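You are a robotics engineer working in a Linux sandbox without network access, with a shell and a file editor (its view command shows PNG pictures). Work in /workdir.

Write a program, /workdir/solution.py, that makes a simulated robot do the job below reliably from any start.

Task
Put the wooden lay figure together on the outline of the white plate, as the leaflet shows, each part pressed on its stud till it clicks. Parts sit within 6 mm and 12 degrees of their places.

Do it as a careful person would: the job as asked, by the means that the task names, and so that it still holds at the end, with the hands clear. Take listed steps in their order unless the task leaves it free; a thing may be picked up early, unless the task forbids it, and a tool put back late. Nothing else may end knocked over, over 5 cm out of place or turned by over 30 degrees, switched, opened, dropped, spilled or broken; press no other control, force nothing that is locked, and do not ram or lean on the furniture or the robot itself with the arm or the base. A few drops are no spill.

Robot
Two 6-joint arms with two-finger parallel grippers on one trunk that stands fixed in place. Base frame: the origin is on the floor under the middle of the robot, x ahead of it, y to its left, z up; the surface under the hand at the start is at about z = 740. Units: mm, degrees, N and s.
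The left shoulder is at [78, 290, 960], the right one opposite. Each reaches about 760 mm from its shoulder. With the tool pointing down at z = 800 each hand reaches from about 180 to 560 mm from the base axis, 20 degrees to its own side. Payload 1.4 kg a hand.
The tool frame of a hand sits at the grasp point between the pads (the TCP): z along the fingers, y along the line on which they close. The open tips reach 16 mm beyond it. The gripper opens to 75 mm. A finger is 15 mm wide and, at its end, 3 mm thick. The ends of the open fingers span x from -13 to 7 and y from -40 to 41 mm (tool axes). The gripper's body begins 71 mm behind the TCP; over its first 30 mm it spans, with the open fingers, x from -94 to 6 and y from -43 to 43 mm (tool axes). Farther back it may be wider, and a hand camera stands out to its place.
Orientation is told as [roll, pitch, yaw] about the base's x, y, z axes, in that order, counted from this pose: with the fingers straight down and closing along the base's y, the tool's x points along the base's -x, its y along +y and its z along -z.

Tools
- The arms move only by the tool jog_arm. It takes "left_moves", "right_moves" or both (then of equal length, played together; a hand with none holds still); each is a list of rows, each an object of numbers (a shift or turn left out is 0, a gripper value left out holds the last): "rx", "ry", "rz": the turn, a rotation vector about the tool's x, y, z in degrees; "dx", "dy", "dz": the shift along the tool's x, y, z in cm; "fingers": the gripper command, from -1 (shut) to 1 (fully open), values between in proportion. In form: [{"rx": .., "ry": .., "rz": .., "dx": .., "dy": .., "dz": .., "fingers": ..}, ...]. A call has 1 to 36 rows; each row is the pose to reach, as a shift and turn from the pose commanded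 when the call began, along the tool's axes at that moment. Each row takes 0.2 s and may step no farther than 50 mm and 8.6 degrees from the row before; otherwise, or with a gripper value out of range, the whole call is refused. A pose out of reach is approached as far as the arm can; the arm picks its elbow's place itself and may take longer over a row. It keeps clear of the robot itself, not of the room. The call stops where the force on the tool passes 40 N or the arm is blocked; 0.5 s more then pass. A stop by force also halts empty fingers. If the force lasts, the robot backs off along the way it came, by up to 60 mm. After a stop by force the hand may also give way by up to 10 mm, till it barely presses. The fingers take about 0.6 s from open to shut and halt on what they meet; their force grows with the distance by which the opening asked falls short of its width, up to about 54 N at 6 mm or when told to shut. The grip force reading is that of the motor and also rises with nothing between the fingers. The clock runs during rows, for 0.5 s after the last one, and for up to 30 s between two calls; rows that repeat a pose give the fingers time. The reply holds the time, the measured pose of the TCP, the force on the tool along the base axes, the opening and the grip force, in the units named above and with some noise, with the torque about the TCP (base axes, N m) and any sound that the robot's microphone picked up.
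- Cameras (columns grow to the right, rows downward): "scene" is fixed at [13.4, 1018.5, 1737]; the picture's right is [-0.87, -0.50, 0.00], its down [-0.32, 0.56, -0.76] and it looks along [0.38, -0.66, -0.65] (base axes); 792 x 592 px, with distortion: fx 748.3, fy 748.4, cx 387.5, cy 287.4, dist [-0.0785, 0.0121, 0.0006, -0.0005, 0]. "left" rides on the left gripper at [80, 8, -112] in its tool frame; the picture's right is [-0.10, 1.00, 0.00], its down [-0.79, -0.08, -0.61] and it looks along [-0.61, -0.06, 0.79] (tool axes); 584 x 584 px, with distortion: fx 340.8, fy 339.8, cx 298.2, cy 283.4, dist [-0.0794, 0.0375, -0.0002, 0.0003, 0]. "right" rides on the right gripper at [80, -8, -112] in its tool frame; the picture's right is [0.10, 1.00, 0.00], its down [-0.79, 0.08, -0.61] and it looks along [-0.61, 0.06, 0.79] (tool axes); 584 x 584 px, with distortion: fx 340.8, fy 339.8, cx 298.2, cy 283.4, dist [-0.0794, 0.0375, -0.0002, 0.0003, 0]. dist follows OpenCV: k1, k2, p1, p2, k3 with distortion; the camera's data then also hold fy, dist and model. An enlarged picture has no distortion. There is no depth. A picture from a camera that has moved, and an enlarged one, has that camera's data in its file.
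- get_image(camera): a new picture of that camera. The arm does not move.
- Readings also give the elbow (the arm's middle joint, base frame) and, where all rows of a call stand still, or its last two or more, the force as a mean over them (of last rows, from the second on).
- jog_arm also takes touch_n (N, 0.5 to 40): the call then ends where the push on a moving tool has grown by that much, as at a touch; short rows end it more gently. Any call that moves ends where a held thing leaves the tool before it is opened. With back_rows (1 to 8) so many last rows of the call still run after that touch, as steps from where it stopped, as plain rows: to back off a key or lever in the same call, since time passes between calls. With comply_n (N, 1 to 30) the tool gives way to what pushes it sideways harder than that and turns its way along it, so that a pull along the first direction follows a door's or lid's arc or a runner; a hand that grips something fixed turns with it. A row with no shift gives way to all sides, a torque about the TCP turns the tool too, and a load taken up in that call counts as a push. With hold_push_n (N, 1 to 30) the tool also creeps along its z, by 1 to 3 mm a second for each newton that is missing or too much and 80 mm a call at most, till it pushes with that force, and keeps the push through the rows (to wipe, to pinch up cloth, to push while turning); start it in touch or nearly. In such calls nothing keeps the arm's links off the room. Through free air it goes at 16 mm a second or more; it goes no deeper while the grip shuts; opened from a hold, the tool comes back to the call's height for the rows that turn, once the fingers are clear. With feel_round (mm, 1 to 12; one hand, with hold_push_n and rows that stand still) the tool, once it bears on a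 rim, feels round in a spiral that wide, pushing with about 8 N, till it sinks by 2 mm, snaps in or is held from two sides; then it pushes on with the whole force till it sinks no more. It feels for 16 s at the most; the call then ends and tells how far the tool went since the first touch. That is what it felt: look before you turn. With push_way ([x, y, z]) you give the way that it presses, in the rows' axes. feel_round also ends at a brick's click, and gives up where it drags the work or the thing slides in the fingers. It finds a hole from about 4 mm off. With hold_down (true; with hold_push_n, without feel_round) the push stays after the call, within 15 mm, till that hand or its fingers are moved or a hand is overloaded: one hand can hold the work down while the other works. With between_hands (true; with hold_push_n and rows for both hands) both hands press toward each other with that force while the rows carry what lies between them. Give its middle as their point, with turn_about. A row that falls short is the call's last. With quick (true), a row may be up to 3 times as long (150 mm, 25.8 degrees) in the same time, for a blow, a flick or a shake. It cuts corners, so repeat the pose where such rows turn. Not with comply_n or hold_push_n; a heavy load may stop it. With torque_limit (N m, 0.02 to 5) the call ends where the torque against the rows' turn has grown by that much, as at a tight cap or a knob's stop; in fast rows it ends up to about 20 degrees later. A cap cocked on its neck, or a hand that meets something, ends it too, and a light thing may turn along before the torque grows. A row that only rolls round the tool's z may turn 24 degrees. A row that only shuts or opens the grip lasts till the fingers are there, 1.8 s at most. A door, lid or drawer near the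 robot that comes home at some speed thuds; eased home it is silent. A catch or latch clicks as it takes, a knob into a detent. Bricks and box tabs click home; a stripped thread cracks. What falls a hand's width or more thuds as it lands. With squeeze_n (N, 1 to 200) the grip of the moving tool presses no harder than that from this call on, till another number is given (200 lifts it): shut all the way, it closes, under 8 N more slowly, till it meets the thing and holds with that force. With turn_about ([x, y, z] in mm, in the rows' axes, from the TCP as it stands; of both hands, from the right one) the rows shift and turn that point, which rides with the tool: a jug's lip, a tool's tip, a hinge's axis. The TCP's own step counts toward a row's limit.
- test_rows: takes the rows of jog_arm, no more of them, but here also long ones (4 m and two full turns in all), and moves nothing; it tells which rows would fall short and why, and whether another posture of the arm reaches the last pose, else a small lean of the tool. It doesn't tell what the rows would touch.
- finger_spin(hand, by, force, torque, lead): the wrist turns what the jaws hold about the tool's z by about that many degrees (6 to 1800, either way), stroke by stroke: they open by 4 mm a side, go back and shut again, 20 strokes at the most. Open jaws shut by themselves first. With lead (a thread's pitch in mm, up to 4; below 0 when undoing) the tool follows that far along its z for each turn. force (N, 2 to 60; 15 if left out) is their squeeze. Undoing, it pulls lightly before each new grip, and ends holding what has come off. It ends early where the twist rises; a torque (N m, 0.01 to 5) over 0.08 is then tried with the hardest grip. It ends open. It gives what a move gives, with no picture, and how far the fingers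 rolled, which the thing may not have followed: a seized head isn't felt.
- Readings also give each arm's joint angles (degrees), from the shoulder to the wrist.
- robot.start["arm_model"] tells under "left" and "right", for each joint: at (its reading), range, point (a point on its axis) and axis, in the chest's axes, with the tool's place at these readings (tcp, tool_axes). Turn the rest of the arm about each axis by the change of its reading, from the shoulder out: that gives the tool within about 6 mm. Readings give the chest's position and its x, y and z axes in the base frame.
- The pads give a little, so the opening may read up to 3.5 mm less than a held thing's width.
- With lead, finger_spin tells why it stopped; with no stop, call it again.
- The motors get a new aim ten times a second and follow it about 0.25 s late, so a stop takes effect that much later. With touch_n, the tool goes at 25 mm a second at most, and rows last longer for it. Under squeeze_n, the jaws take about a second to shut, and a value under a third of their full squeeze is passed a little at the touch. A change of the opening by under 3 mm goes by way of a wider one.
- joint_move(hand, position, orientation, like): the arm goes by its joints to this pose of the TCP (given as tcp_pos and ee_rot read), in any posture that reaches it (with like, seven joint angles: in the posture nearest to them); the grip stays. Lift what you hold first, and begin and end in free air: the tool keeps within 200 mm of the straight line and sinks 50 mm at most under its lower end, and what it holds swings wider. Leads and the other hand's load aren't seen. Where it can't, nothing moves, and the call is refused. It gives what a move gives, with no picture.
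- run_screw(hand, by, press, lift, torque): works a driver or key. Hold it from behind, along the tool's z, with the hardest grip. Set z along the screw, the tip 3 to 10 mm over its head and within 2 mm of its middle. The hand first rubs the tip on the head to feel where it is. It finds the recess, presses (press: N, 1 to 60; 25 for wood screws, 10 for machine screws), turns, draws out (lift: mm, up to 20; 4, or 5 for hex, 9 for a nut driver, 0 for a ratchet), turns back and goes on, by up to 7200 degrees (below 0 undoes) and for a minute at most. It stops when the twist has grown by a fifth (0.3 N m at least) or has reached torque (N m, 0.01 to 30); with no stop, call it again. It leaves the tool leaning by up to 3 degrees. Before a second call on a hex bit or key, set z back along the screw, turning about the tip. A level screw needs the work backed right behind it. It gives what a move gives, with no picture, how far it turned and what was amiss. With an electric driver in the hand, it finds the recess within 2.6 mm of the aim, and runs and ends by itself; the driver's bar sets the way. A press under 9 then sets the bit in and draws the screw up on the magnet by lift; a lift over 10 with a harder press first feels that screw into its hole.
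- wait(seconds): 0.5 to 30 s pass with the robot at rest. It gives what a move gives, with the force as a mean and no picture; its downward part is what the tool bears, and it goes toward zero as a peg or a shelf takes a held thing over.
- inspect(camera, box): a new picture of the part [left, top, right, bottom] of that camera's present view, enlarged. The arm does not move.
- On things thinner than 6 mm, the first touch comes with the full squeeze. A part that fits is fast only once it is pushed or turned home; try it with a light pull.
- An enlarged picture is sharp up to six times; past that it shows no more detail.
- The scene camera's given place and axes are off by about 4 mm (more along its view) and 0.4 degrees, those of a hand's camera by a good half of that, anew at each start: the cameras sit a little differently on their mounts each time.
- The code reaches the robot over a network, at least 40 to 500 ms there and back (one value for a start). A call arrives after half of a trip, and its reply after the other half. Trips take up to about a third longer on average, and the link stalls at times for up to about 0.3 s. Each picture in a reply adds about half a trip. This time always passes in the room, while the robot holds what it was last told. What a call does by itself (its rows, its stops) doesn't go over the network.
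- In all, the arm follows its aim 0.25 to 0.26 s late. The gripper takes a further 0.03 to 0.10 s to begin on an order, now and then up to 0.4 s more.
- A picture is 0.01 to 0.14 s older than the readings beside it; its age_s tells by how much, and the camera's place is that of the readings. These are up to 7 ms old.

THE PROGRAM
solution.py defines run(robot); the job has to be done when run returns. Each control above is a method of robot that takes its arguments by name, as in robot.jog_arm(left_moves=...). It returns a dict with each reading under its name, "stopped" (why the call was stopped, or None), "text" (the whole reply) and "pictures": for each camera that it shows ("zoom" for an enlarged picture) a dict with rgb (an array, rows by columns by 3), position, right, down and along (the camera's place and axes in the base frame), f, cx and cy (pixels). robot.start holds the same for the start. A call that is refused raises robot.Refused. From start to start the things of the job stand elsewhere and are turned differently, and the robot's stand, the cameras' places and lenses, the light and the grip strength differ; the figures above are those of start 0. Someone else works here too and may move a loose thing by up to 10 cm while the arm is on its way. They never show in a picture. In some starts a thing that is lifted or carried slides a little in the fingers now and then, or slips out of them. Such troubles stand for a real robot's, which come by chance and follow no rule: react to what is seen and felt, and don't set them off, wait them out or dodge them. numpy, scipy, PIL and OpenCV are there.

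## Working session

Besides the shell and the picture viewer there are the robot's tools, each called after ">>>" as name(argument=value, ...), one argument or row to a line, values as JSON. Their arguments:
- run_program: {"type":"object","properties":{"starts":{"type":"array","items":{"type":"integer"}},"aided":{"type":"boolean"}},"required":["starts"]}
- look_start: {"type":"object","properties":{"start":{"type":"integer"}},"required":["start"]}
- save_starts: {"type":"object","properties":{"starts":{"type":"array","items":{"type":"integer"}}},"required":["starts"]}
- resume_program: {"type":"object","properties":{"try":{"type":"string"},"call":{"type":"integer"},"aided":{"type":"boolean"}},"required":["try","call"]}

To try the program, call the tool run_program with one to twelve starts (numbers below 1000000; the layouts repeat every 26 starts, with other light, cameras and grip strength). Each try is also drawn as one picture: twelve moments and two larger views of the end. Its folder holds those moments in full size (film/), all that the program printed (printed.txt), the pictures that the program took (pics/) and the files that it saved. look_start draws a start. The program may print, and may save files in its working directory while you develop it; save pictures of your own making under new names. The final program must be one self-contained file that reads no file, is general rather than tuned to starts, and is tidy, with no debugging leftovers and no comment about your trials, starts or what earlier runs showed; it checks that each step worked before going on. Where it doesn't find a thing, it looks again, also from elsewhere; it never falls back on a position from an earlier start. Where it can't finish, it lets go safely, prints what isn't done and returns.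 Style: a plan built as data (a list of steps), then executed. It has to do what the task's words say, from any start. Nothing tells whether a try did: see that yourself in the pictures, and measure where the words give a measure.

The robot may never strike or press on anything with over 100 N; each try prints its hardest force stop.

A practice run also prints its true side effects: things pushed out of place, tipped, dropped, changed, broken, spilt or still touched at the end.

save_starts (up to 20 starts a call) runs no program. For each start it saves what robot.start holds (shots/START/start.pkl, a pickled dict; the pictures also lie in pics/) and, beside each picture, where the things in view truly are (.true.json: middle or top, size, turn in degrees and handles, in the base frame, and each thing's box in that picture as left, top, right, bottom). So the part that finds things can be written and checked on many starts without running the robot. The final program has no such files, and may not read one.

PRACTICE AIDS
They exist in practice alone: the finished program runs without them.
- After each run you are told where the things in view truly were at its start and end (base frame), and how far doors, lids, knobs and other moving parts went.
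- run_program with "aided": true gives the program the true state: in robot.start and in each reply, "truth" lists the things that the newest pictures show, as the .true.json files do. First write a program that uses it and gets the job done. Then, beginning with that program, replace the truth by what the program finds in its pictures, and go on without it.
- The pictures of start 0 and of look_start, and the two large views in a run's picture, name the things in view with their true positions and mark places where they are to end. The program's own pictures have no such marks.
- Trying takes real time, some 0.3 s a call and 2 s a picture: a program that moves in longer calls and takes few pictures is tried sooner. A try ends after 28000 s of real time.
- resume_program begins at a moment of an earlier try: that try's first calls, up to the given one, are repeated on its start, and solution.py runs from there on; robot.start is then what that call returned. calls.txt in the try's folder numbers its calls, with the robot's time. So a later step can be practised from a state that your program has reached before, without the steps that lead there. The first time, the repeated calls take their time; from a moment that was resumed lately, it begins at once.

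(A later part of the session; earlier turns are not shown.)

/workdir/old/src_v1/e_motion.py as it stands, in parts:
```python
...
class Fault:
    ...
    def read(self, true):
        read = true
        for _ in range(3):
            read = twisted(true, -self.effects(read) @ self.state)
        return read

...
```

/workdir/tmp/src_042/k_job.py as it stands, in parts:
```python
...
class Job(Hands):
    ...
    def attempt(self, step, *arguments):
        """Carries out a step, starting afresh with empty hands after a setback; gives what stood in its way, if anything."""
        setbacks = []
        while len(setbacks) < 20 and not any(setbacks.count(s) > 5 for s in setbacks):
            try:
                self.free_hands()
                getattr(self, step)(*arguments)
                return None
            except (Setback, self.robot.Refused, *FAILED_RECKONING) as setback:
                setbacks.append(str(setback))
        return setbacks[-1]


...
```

View /workdir/tmp/a.jpg

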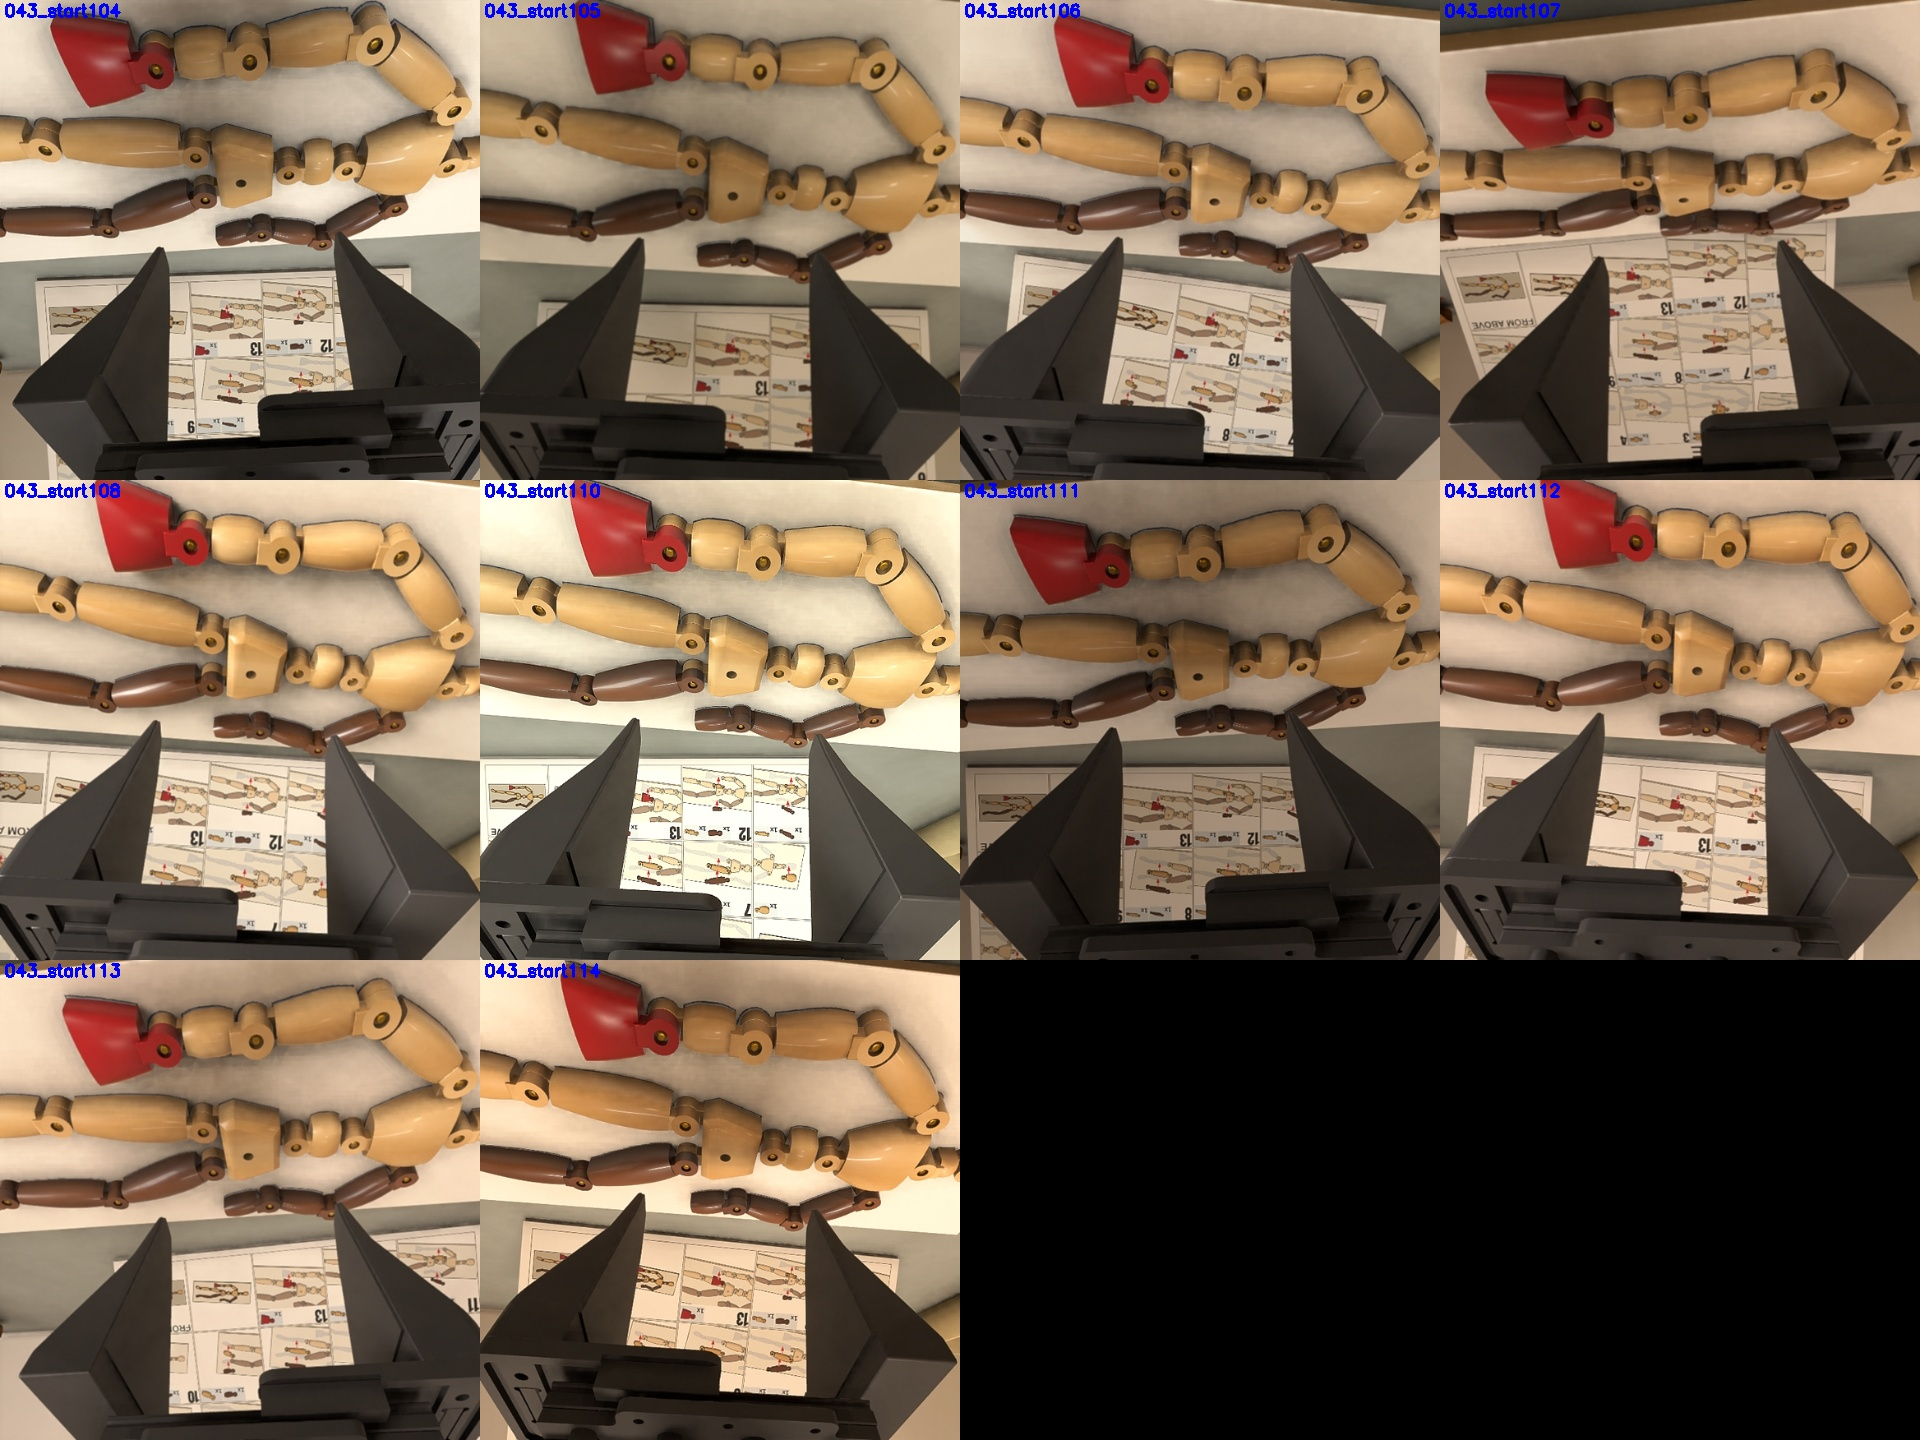

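View /workdir/tmp/b.jpg

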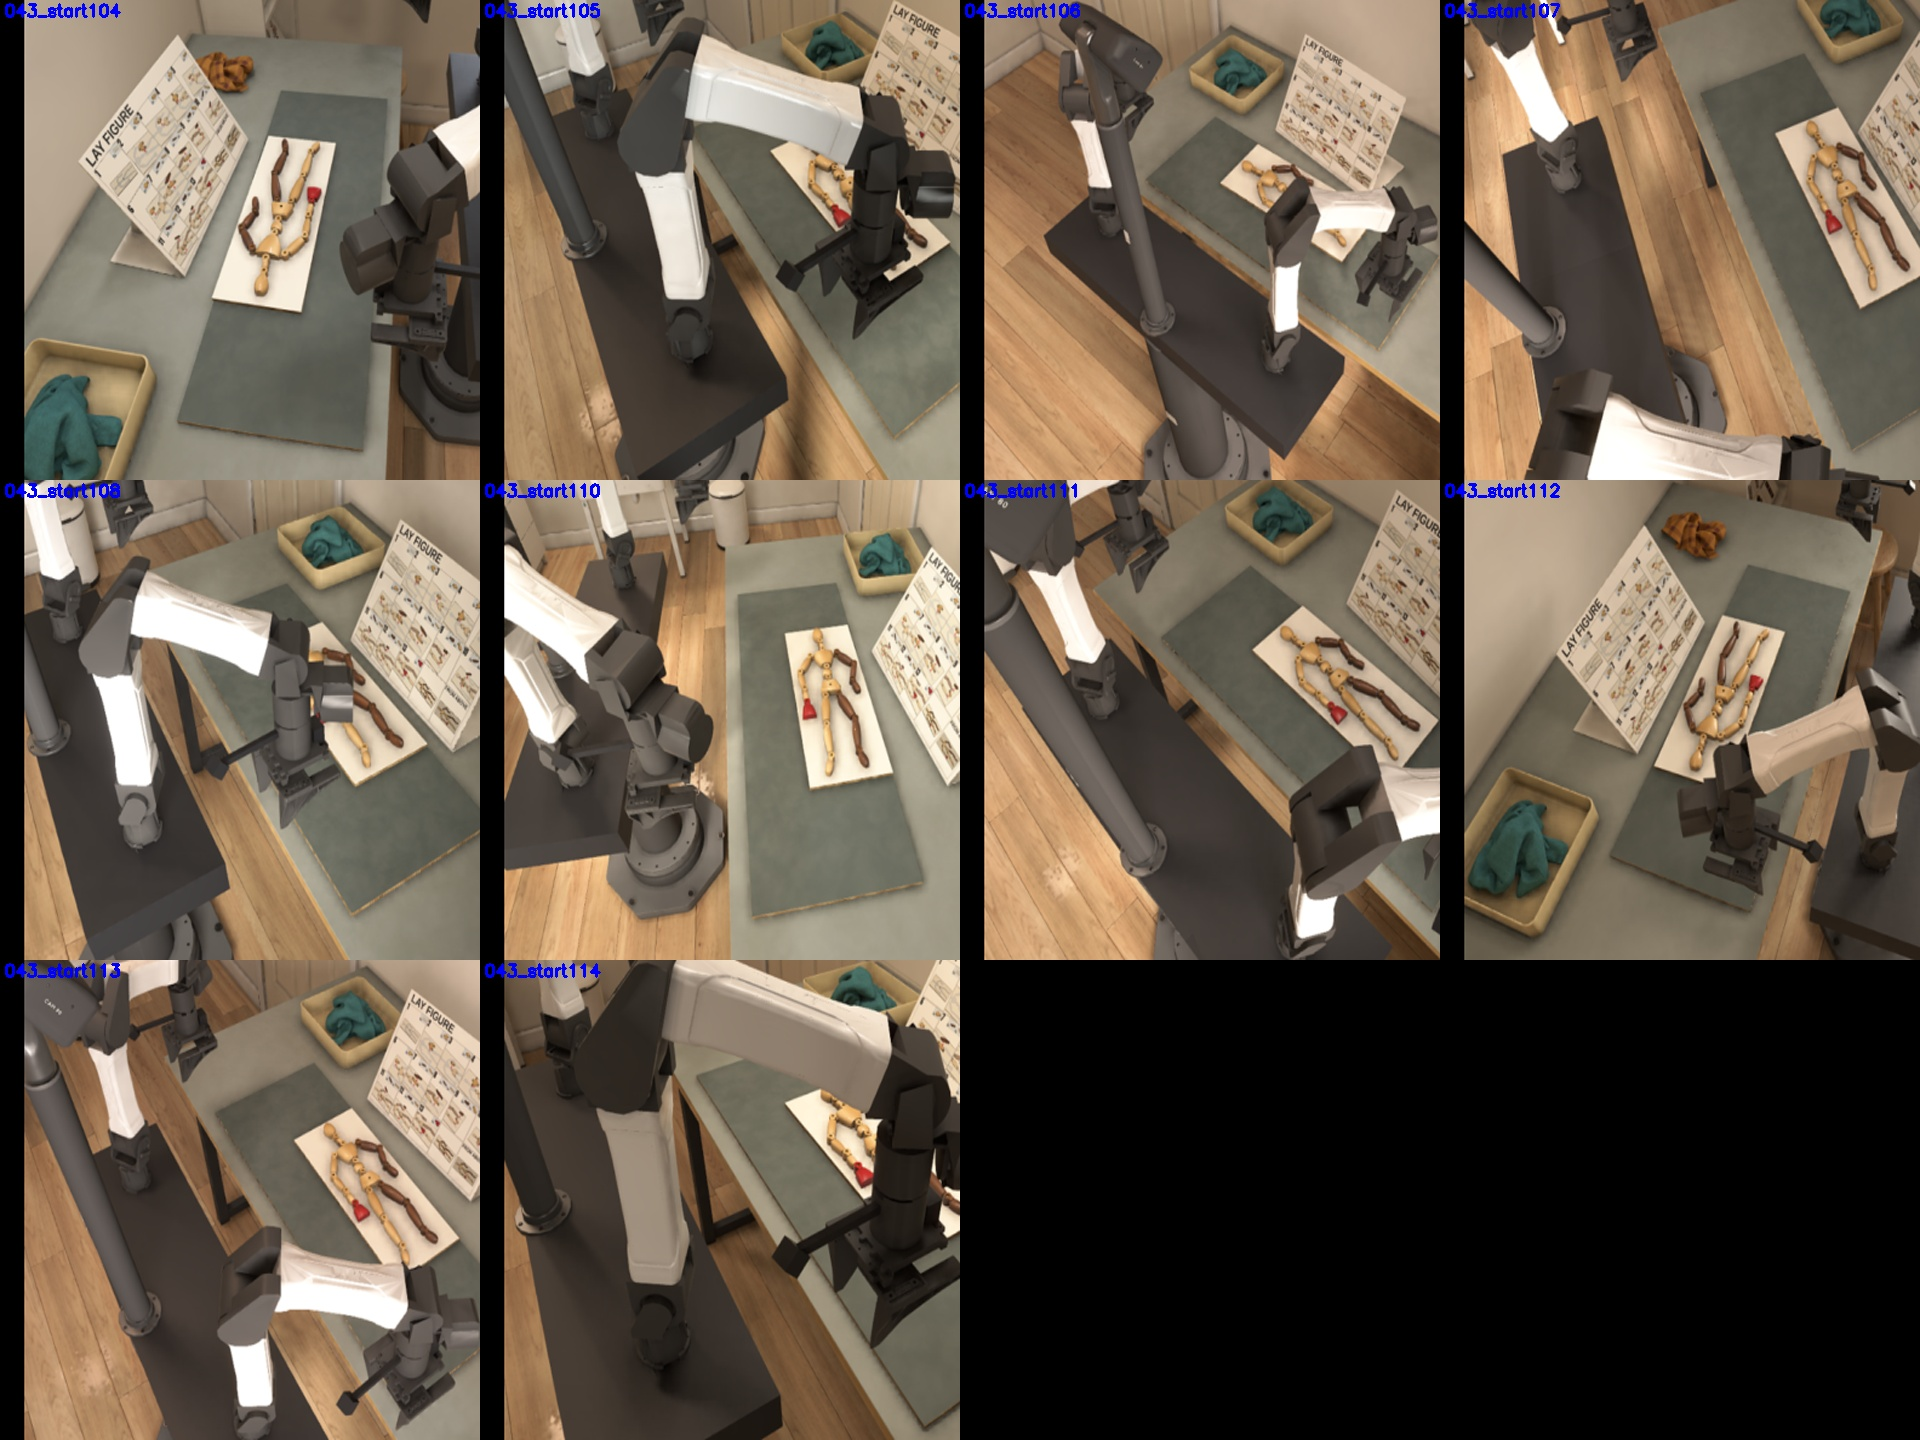

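```bash
cd /workdir && cp -r src tmp/src_043 && python - <<'E'
p='src/k_job.py'
t=open(p).read()
old="""                setbacks.append(str(setback))
"""
new="""                setbacks.append(str(setback))
                print(f"Setback: {setback}.")
"""
assert t.count(old)==1
open(p,'w').write(t.replace(old,new))
E
cp tmp/driver_solution.py solution.py; cat solution.py; cat dev/drive.py; cat dev/brief.py
```

```text
import sys,os; sys.path.insert(0,'/workdir/dev')
from drive import *
def run(robot):
    drive(robot,cap=50)
from aid import *
import aid, traceback, functools, sys, resource
CLOCK=[time.time()]; JOB=[None]; PIC=[0]
def log(*a): print('[%d %4.0f]'%(JOB[0].robot.n if JOB[0] else 0,time.time()-CLOCK[0]),*a,flush=True)
def wrap(cls,name,after=None,before=None):
    f=getattr(cls,name)
    @functools.wraps(f)
    def g(s,*a,**k):
        if before: before(s,*a,**k)
        r=f(s,*a,**k)
        if after: after(s,r,*a,**k)
        return r
    setattr(cls,name,g)
def keep(view,items,name):
    PIC[0]+=1; os.makedirs('dbg',exist_ok=True); cv2.imwrite('dbg/%04d_%s.jpg'%(JOB[0].robot.n,name.replace(' ','_')),overlay(view,items),[1,88])
    nm=lambda sh:getattr(sh,'name','plate' if sh is PLATE else 'gripper')
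    with open('fits.pkl','ab') as f: pickle.dump(dict(n=JOB[0].robot.n,tag=name,f=view.f,centre=view.centre,cam=view.T,width=JOB[0].busy and JOB[0].busy.width,blind=[(nm(a),b) for a,b in view.blind],
        group=[(nm(a),b) for a,b in items[0][0]],T=items[0][1],others=[(nm(a),b) for a,b in (items[0][2] if len(items[0])>2 else [])],png=cv2.imencode('.jpg',view.rgb[:,:,::-1],[1,97])[1]),f)
LAST={}
wrap(View,'fit',lambda s,r,*a,**k:LAST.setdefault('fits',[]).append(r))
def best():
    f=max(LAST.pop('fits',[Fit(I4,0,0,0)]),key=lambda f:f.share); return '%.2f/%.0f'%(f.share,f.seen)
def clear(*a,**k): LAST.pop('fits',None)
def b_sight(s,arm,view,*a,**k): clear(); LAST['rel']=inv(s.plate)@arm.tool
def a_sight(s,r,arm,view,*a,**k):
    log('   sight',arm.hand[0],r,best(),twist_between(LAST['rel'],inv(s.plate)@arm.tool))
    if not r or k.get('bare_first'): keep(view,[([(PLATE,I4)]+[(PARTS[n],T) for n,T in s.placed.items()],s.plate)],'sight')
wrap(World,'sight_plate',a_sight,b_sight)
def a_refit(s,r,view,name,T,*a):
    log('   refit',name,best(),None if r is None else twist_between(T,r)); keep(view,[([(PARTS[name],I4)],T if r is None else r)],'refit_'+name)
wrap(World,'refit',a_refit,clear)
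def b_load(s,*a,**k): clear(); LAST['G']=s.load.tool
def a_load(s,r,arm,view,*a):
    log('   load',r,best(),twist_between(I4,LAST['G']@inv(s.load.tool))); b=view.blind.pop(); keep(view,[([(s.load.part,I4)],view.T@b[1])],'load_'+s.load.part.name); view.blind.append(b)
wrap(World,'refit_load',a_load,b_load)
def b_pl(s,view,name,*a): clear(); LAST['P']=s.placed[name]
def a_pl(s,r,view,name,*a):
    d=twist_between(LAST['P'],s.placed[name])[2:5]; log('   placed',name,r,best(),d,'off',np.array(s.off_outline(name)))
    if not r or abs(d).max()>1.2: keep(view,[([(PARTS[name],I4)],s.plate@s.placed[name],s.things(name))],'placed_'+name)
wrap(Job,'refit_placed',a_pl,b_pl)
def a_study(s,r,spot,names,*a):
    o=sorted(r,key=lambda k:-r[k].score); log('   study',spot.round(),[(k,round(float(r[k].share),2),round(float(r[k].score),2),int(tilt(r[k].T))) for k in o[:2]])
wrap(World,'study',a_study)
def a_plan(s,r,name,later=None):
    arm,g,o,lim=r; T=s.loose[name]; tip=apply(g.T,[1.2,0,16])
    log(' plan',name,arm.hand,'at',T[:3,3].round(),'tilt %.0f'%tilt(T),'tip',tip,'lean %.0f'%np.degrees(np.arcsin(-g.T[2,0])),'w %.1f open %.1f cost %.1f'%(g.width,o,g.cost),'slack %.0f'%arm.slack(T@g.T),'direct' if lim else 'staged')
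wrap(Job,'pick_plan',a_plan)
wrap(Job,'put_down_plan',lambda s,r,*a,**k:log('   spot cost %.1f'%r[0],None if r[1] is None else r[1][:3,3].round()))
wrap(Job,'seating',lambda s,r,name:log('   seating',np.array(r)))
wrap(Job,'insert',lambda s,r,name,*a:log(' inserted',name,name in s.placed,'open',s.open_joints(),'of',len(s.placed)),lambda s,name,*a:log(' insert',name,s.busy.hand,'slack %.0f'%s.busy.slack(s.plate@s.seat_of(name)@s.load.tool)))
RNG=np.random.default_rng()
def b_press(s,name,force): LAST['press']=[]; LAST['s0']=len(s.sounds); LAST['new']=not s.clicked(name)
def a_press(s,r,name,force): log(' pressed',name,s.busy.hand,'style',1,'new' if LAST['new'] else 'again','limit',force,'heard','+'.join(s.sounds[LAST['s0']:]) or '-','open',s.open_joints(),'steps',LAST.pop('press'),'down',r)
wrap(Job,'press',a_press,b_press)
def b_nudge(s,by,**k): LAST['z0']=s.read[2,3]; LAST['f0']=s.force[2]
wrap(Arm,'nudge',lambda s,r,by,**k:'press' in LAST and LAST['press'].append(('%.1f '%LAST['f0'] if not LAST['press'] else '')+'%.1f/%.1f/%.1f'%(-by[2],LAST['z0']-s.read[2,3],s.force[2])),b_nudge)
wrap(World,'search',None,lambda s,name,near:log(' SEARCH',name,near.round()))
wrap(Arm,'grip',lambda s,r,o,**k:log('   grip %.1f -> %.1f'%(o,s.width),s.force,'aim',twist_between(s.read,s.aim)))
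def a_seat(s,r,arm,n):
    mouth=EYE_BOTTOM*Z*bool(PARTS[n].parent); S=s.plate@s.seat_of(n); T=s.load.at(arm)
    log('     EYE',apply(T,mouth)-apply(S,mouth),'turn',twist_between(S,T)[:3]@S[:3,:3],'F',arm.force,r)
wrap(Job,'look_at_seat',a_seat)
wrap(Job,'hand_over',lambda s,r,g:log(' handed over'),lambda s,g:log(' HANDOVER',s.load.part.name))
wrap(Job,'slide',lambda s,r,n,arm,tool,at,way:log(' SLID',n,LAST['from'].round(),'to',apply(s.loose[n],PARTS[n].middle).round(),'tilt %.0f hd %.0f'%(tilt(s.loose[n]),heading(s.loose[n])),'at',at,'way',way,'tip',apply(tool,16*Z),'z',(100*tool[:3,2]).round()),lambda s,n,*a:LAST.update({'from':apply(s.loose[n],PARTS[n].middle)}))
wrap(Job,'unload',None,lambda s:log(' UNLOAD'))
wrap(Job,'turn_joint',lambda s,r,n,a:log(' turned',n,s.off_outline(n),'heading off %.1f'%wrapped(heading(s.placed[n])-heading(PARTS[n].seat))),lambda s,n,a:log(' TURN JOINT',n,'by %.1f'%a,s.off_outline(n),'heading off %.1f'%wrapped(heading(s.placed[n])-heading(PARTS[n].seat))))
wrap(Job,'measure_figure',lambda s,r,n:log(' figure: unseen',r,'off',np.array([s.off_outline(n)[0] for n in s.placed])))
NOTES=[]
def noted(e,*a): Exception.__init__(e,*a); log('SETBACK',e); NOTES.append('%d %s'%(JOB[0].robot.n,e))
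Setback.__init__=noted; PLAN=BUILDING+CLOSING
wrap(Arm,'find_fingers',lambda s,r:log('   fingers',r,best(),(s.mount@inv(s.camera))[:3,3]),clear)
class Late(Exception): pass
def late(*a,**k):
    if time.time()-CLOCK[0]>LAST['cap']: raise Late()
wrap(World,'travel',None,late)
def twist_test(s,joint,angle):
    if not LAST.get(joint): LAST[joint]=1; s.turn_joint(joint,angle); s.fasten(joint)
    s.straighten()
Job.twist_test=twist_test
def checkpoint(job,i):
    robot=job.robot; job.robot=None
    for a in job.arms: a.robot=None; a.reply=None
    os.makedirs('ck',exist_ok=True)
    st=dict(vars(job)); st['belief']=vars(job.belief); st['bench']=job.bench and vars(job.bench); st['busy']=job.busy and job.arms.index(job.busy)
    st['arms']=[{k:v for k,v in vars(a).items() if k not in('belief','sounds')} for a in job.arms]; st['load']=None
    pickle.dump((st,i,robot.n),open('ck/%02d_%04d.pkl'%(i,robot.n),'wb'))
    job.robot=robot
    for a in job.arms: a.robot=robot
def restore(robot,path):
    st,i,n=pickle.load(open(path,'rb')); job=Job.__new__(Job); vars(job).update(st); job.robot=robot; robot.n=n
    job.belief=Belief(); vars(job.belief).update(st['belief'])
    job.bench=Bench.__new__(Bench); vars(job.bench).update(st['bench']); job.arms=[]
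    r=robot.wait(seconds=.5)
    for d in st['arms']:
        a=Arm.__new__(Arm); vars(a).update(d); a.robot,a.belief,a.sounds=robot,job.belief,job.sounds; a.take(r); job.arms.append(a)
    job.busy=None if st['busy'] is None else job.arms[st['busy']]; job.load=st['load'] and (PARTS[st['load'][0]],st['load'][1])
    return job,i
def a_listen(s,r,reply):
    if LAST.get('deaf') and s.sounds.count('snap')>=LAST['deaf']:
        s.sounds.remove('snap'); LAST['deaf']=0; log(' DEAF to a snap'); NOTES.append('%d deaf'%JOB[0].robot.n)
wrap(Arm,'listen',a_listen)
def drive(robot,resume=None,stop=None,plan=None,style=None,cap=75,deaf=0):
    LAST['deaf']=deaf
    robot=Spy(robot); CLOCK[0]=time.time(); out=open('log.txt','w'); real=sys.stdout; sys.stdout=out; notes=NOTES; notes.clear(); LAST['cap']=60*cap; LAST['style']=style
    job,first=restore(robot,resume) if resume else (Job(robot),0); JOB[0]=job
    try:
        for i,(step,*args) in list(enumerate(plan or PLAN))[first:stop]:
            if i: checkpoint(job,i)
            log('STEP',i,step,args)
            if job.attempt(step,*args): notes.append('GAVE UP'); [job.attempt(*c) for c in CLOSING if (step,) not in CLOSING]; break
    except Late: notes.append('LATE')
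    except Exception: traceback.print_exc(file=out); notes.append(traceback.format_exc()[-300:])
    out.flush(); sys.stdout=real
    off=np.array([job.off_outline(n) for n in job.placed] or [[0,0]]).max(0)
    print('step %d placed %d open %d snaps %d pops %d off %.1f mm %.1f deg calls %d real %.0f cpu %.0f mem %d'%(i,len(job.placed),job.open_joints(),job.sounds.count('snap'),job.sounds.count('pop'),*off,robot.n,time.time()-CLOCK[0],time.process_time(),resource.getrusage(0).ru_maxrss//1024),*notes[:8],sep=' | ')
    return job
import load; load.FAILED_RECKONING=()
_jog=Arm.jog
def dropping_jog(s,path,opening=None,after=0):
    job=JOB[0]
    if LAST.get('drops') and job.load and job.busy is s and sys._getframe(2).f_code.co_name=='travel' and 'hand_over' not in [f.name for f in traceback.extract_stack()]:
        name=job.load.part.name
        if name not in LAST['dropped'] and s.width>3:
            LAST['dropped'].add(name)
            if RNG.random()<LAST['drops'] and len(path)>2:
                k=RNG.integers(1,len(path)); _jog(s,path[:k]); log(' DROP',name,apply(job.load.at(s),job.load.part.middle).round())
                _jog(s,[s.read]*2,s.width+RNG.uniform(3,8)); _jog(s,[s.read]*3,0)
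                return _jog(s,path[k:])
    return _jog(s,path,opening,after)
Arm.jog=dropping_jog; LAST['dropped']=set()
import sys,re
# compact story of a log
for path in sys.argv[1:]:
    out=[]; print('==',path)
    for l in open(path+'/log.txt'):
        l=l.rstrip().replace('wooden ','').replace('pale ','p.').replace('dark ','d.').replace('upper arm','uarm')
        m=re.match(r"\[(\d+) +(\d+)\] (.*)",l); n=m and m.group(1); t=m.group(3).strip() if m else l.strip()
        if t.startswith('STEP'): out.append('|%s %s'%(n,re.sub(r"STEP \d+ |assemble |[\[\]']","",t).strip()+':'))
        elif t.startswith('!!'):
            c=re.match(r"!! call (\d+)",t).group(1); w=re.findall(r'snap|pop|thud|left the tool|\d+ N|out of reach|blocked',t); out.append('S' if w==['snap'] else '<%s@%s>'%('+'.join(w),c))
        elif t.startswith('inserted'): out.append('i' if 'True' in t else 'INSFAIL@'+n)
        elif t.startswith('pressed'): out.append('p'+t[t.find('style')+6]+('' if ' new ' in t else '('+re.sub(r' (left|right) style.*','',t[8:])+')'))
        elif t.startswith('plan'): out.append(('R' if ' right at' in t else 'L')+('*' if 'staged' in t else ''))
        elif re.match('DROP|SETBACK|SLID|SEARCH|HANDOVER|UNLOAD|TURN|Traceback',t): out.append('{%s %s}'%(n,t[:52]))
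    print(' '.join(out))
```

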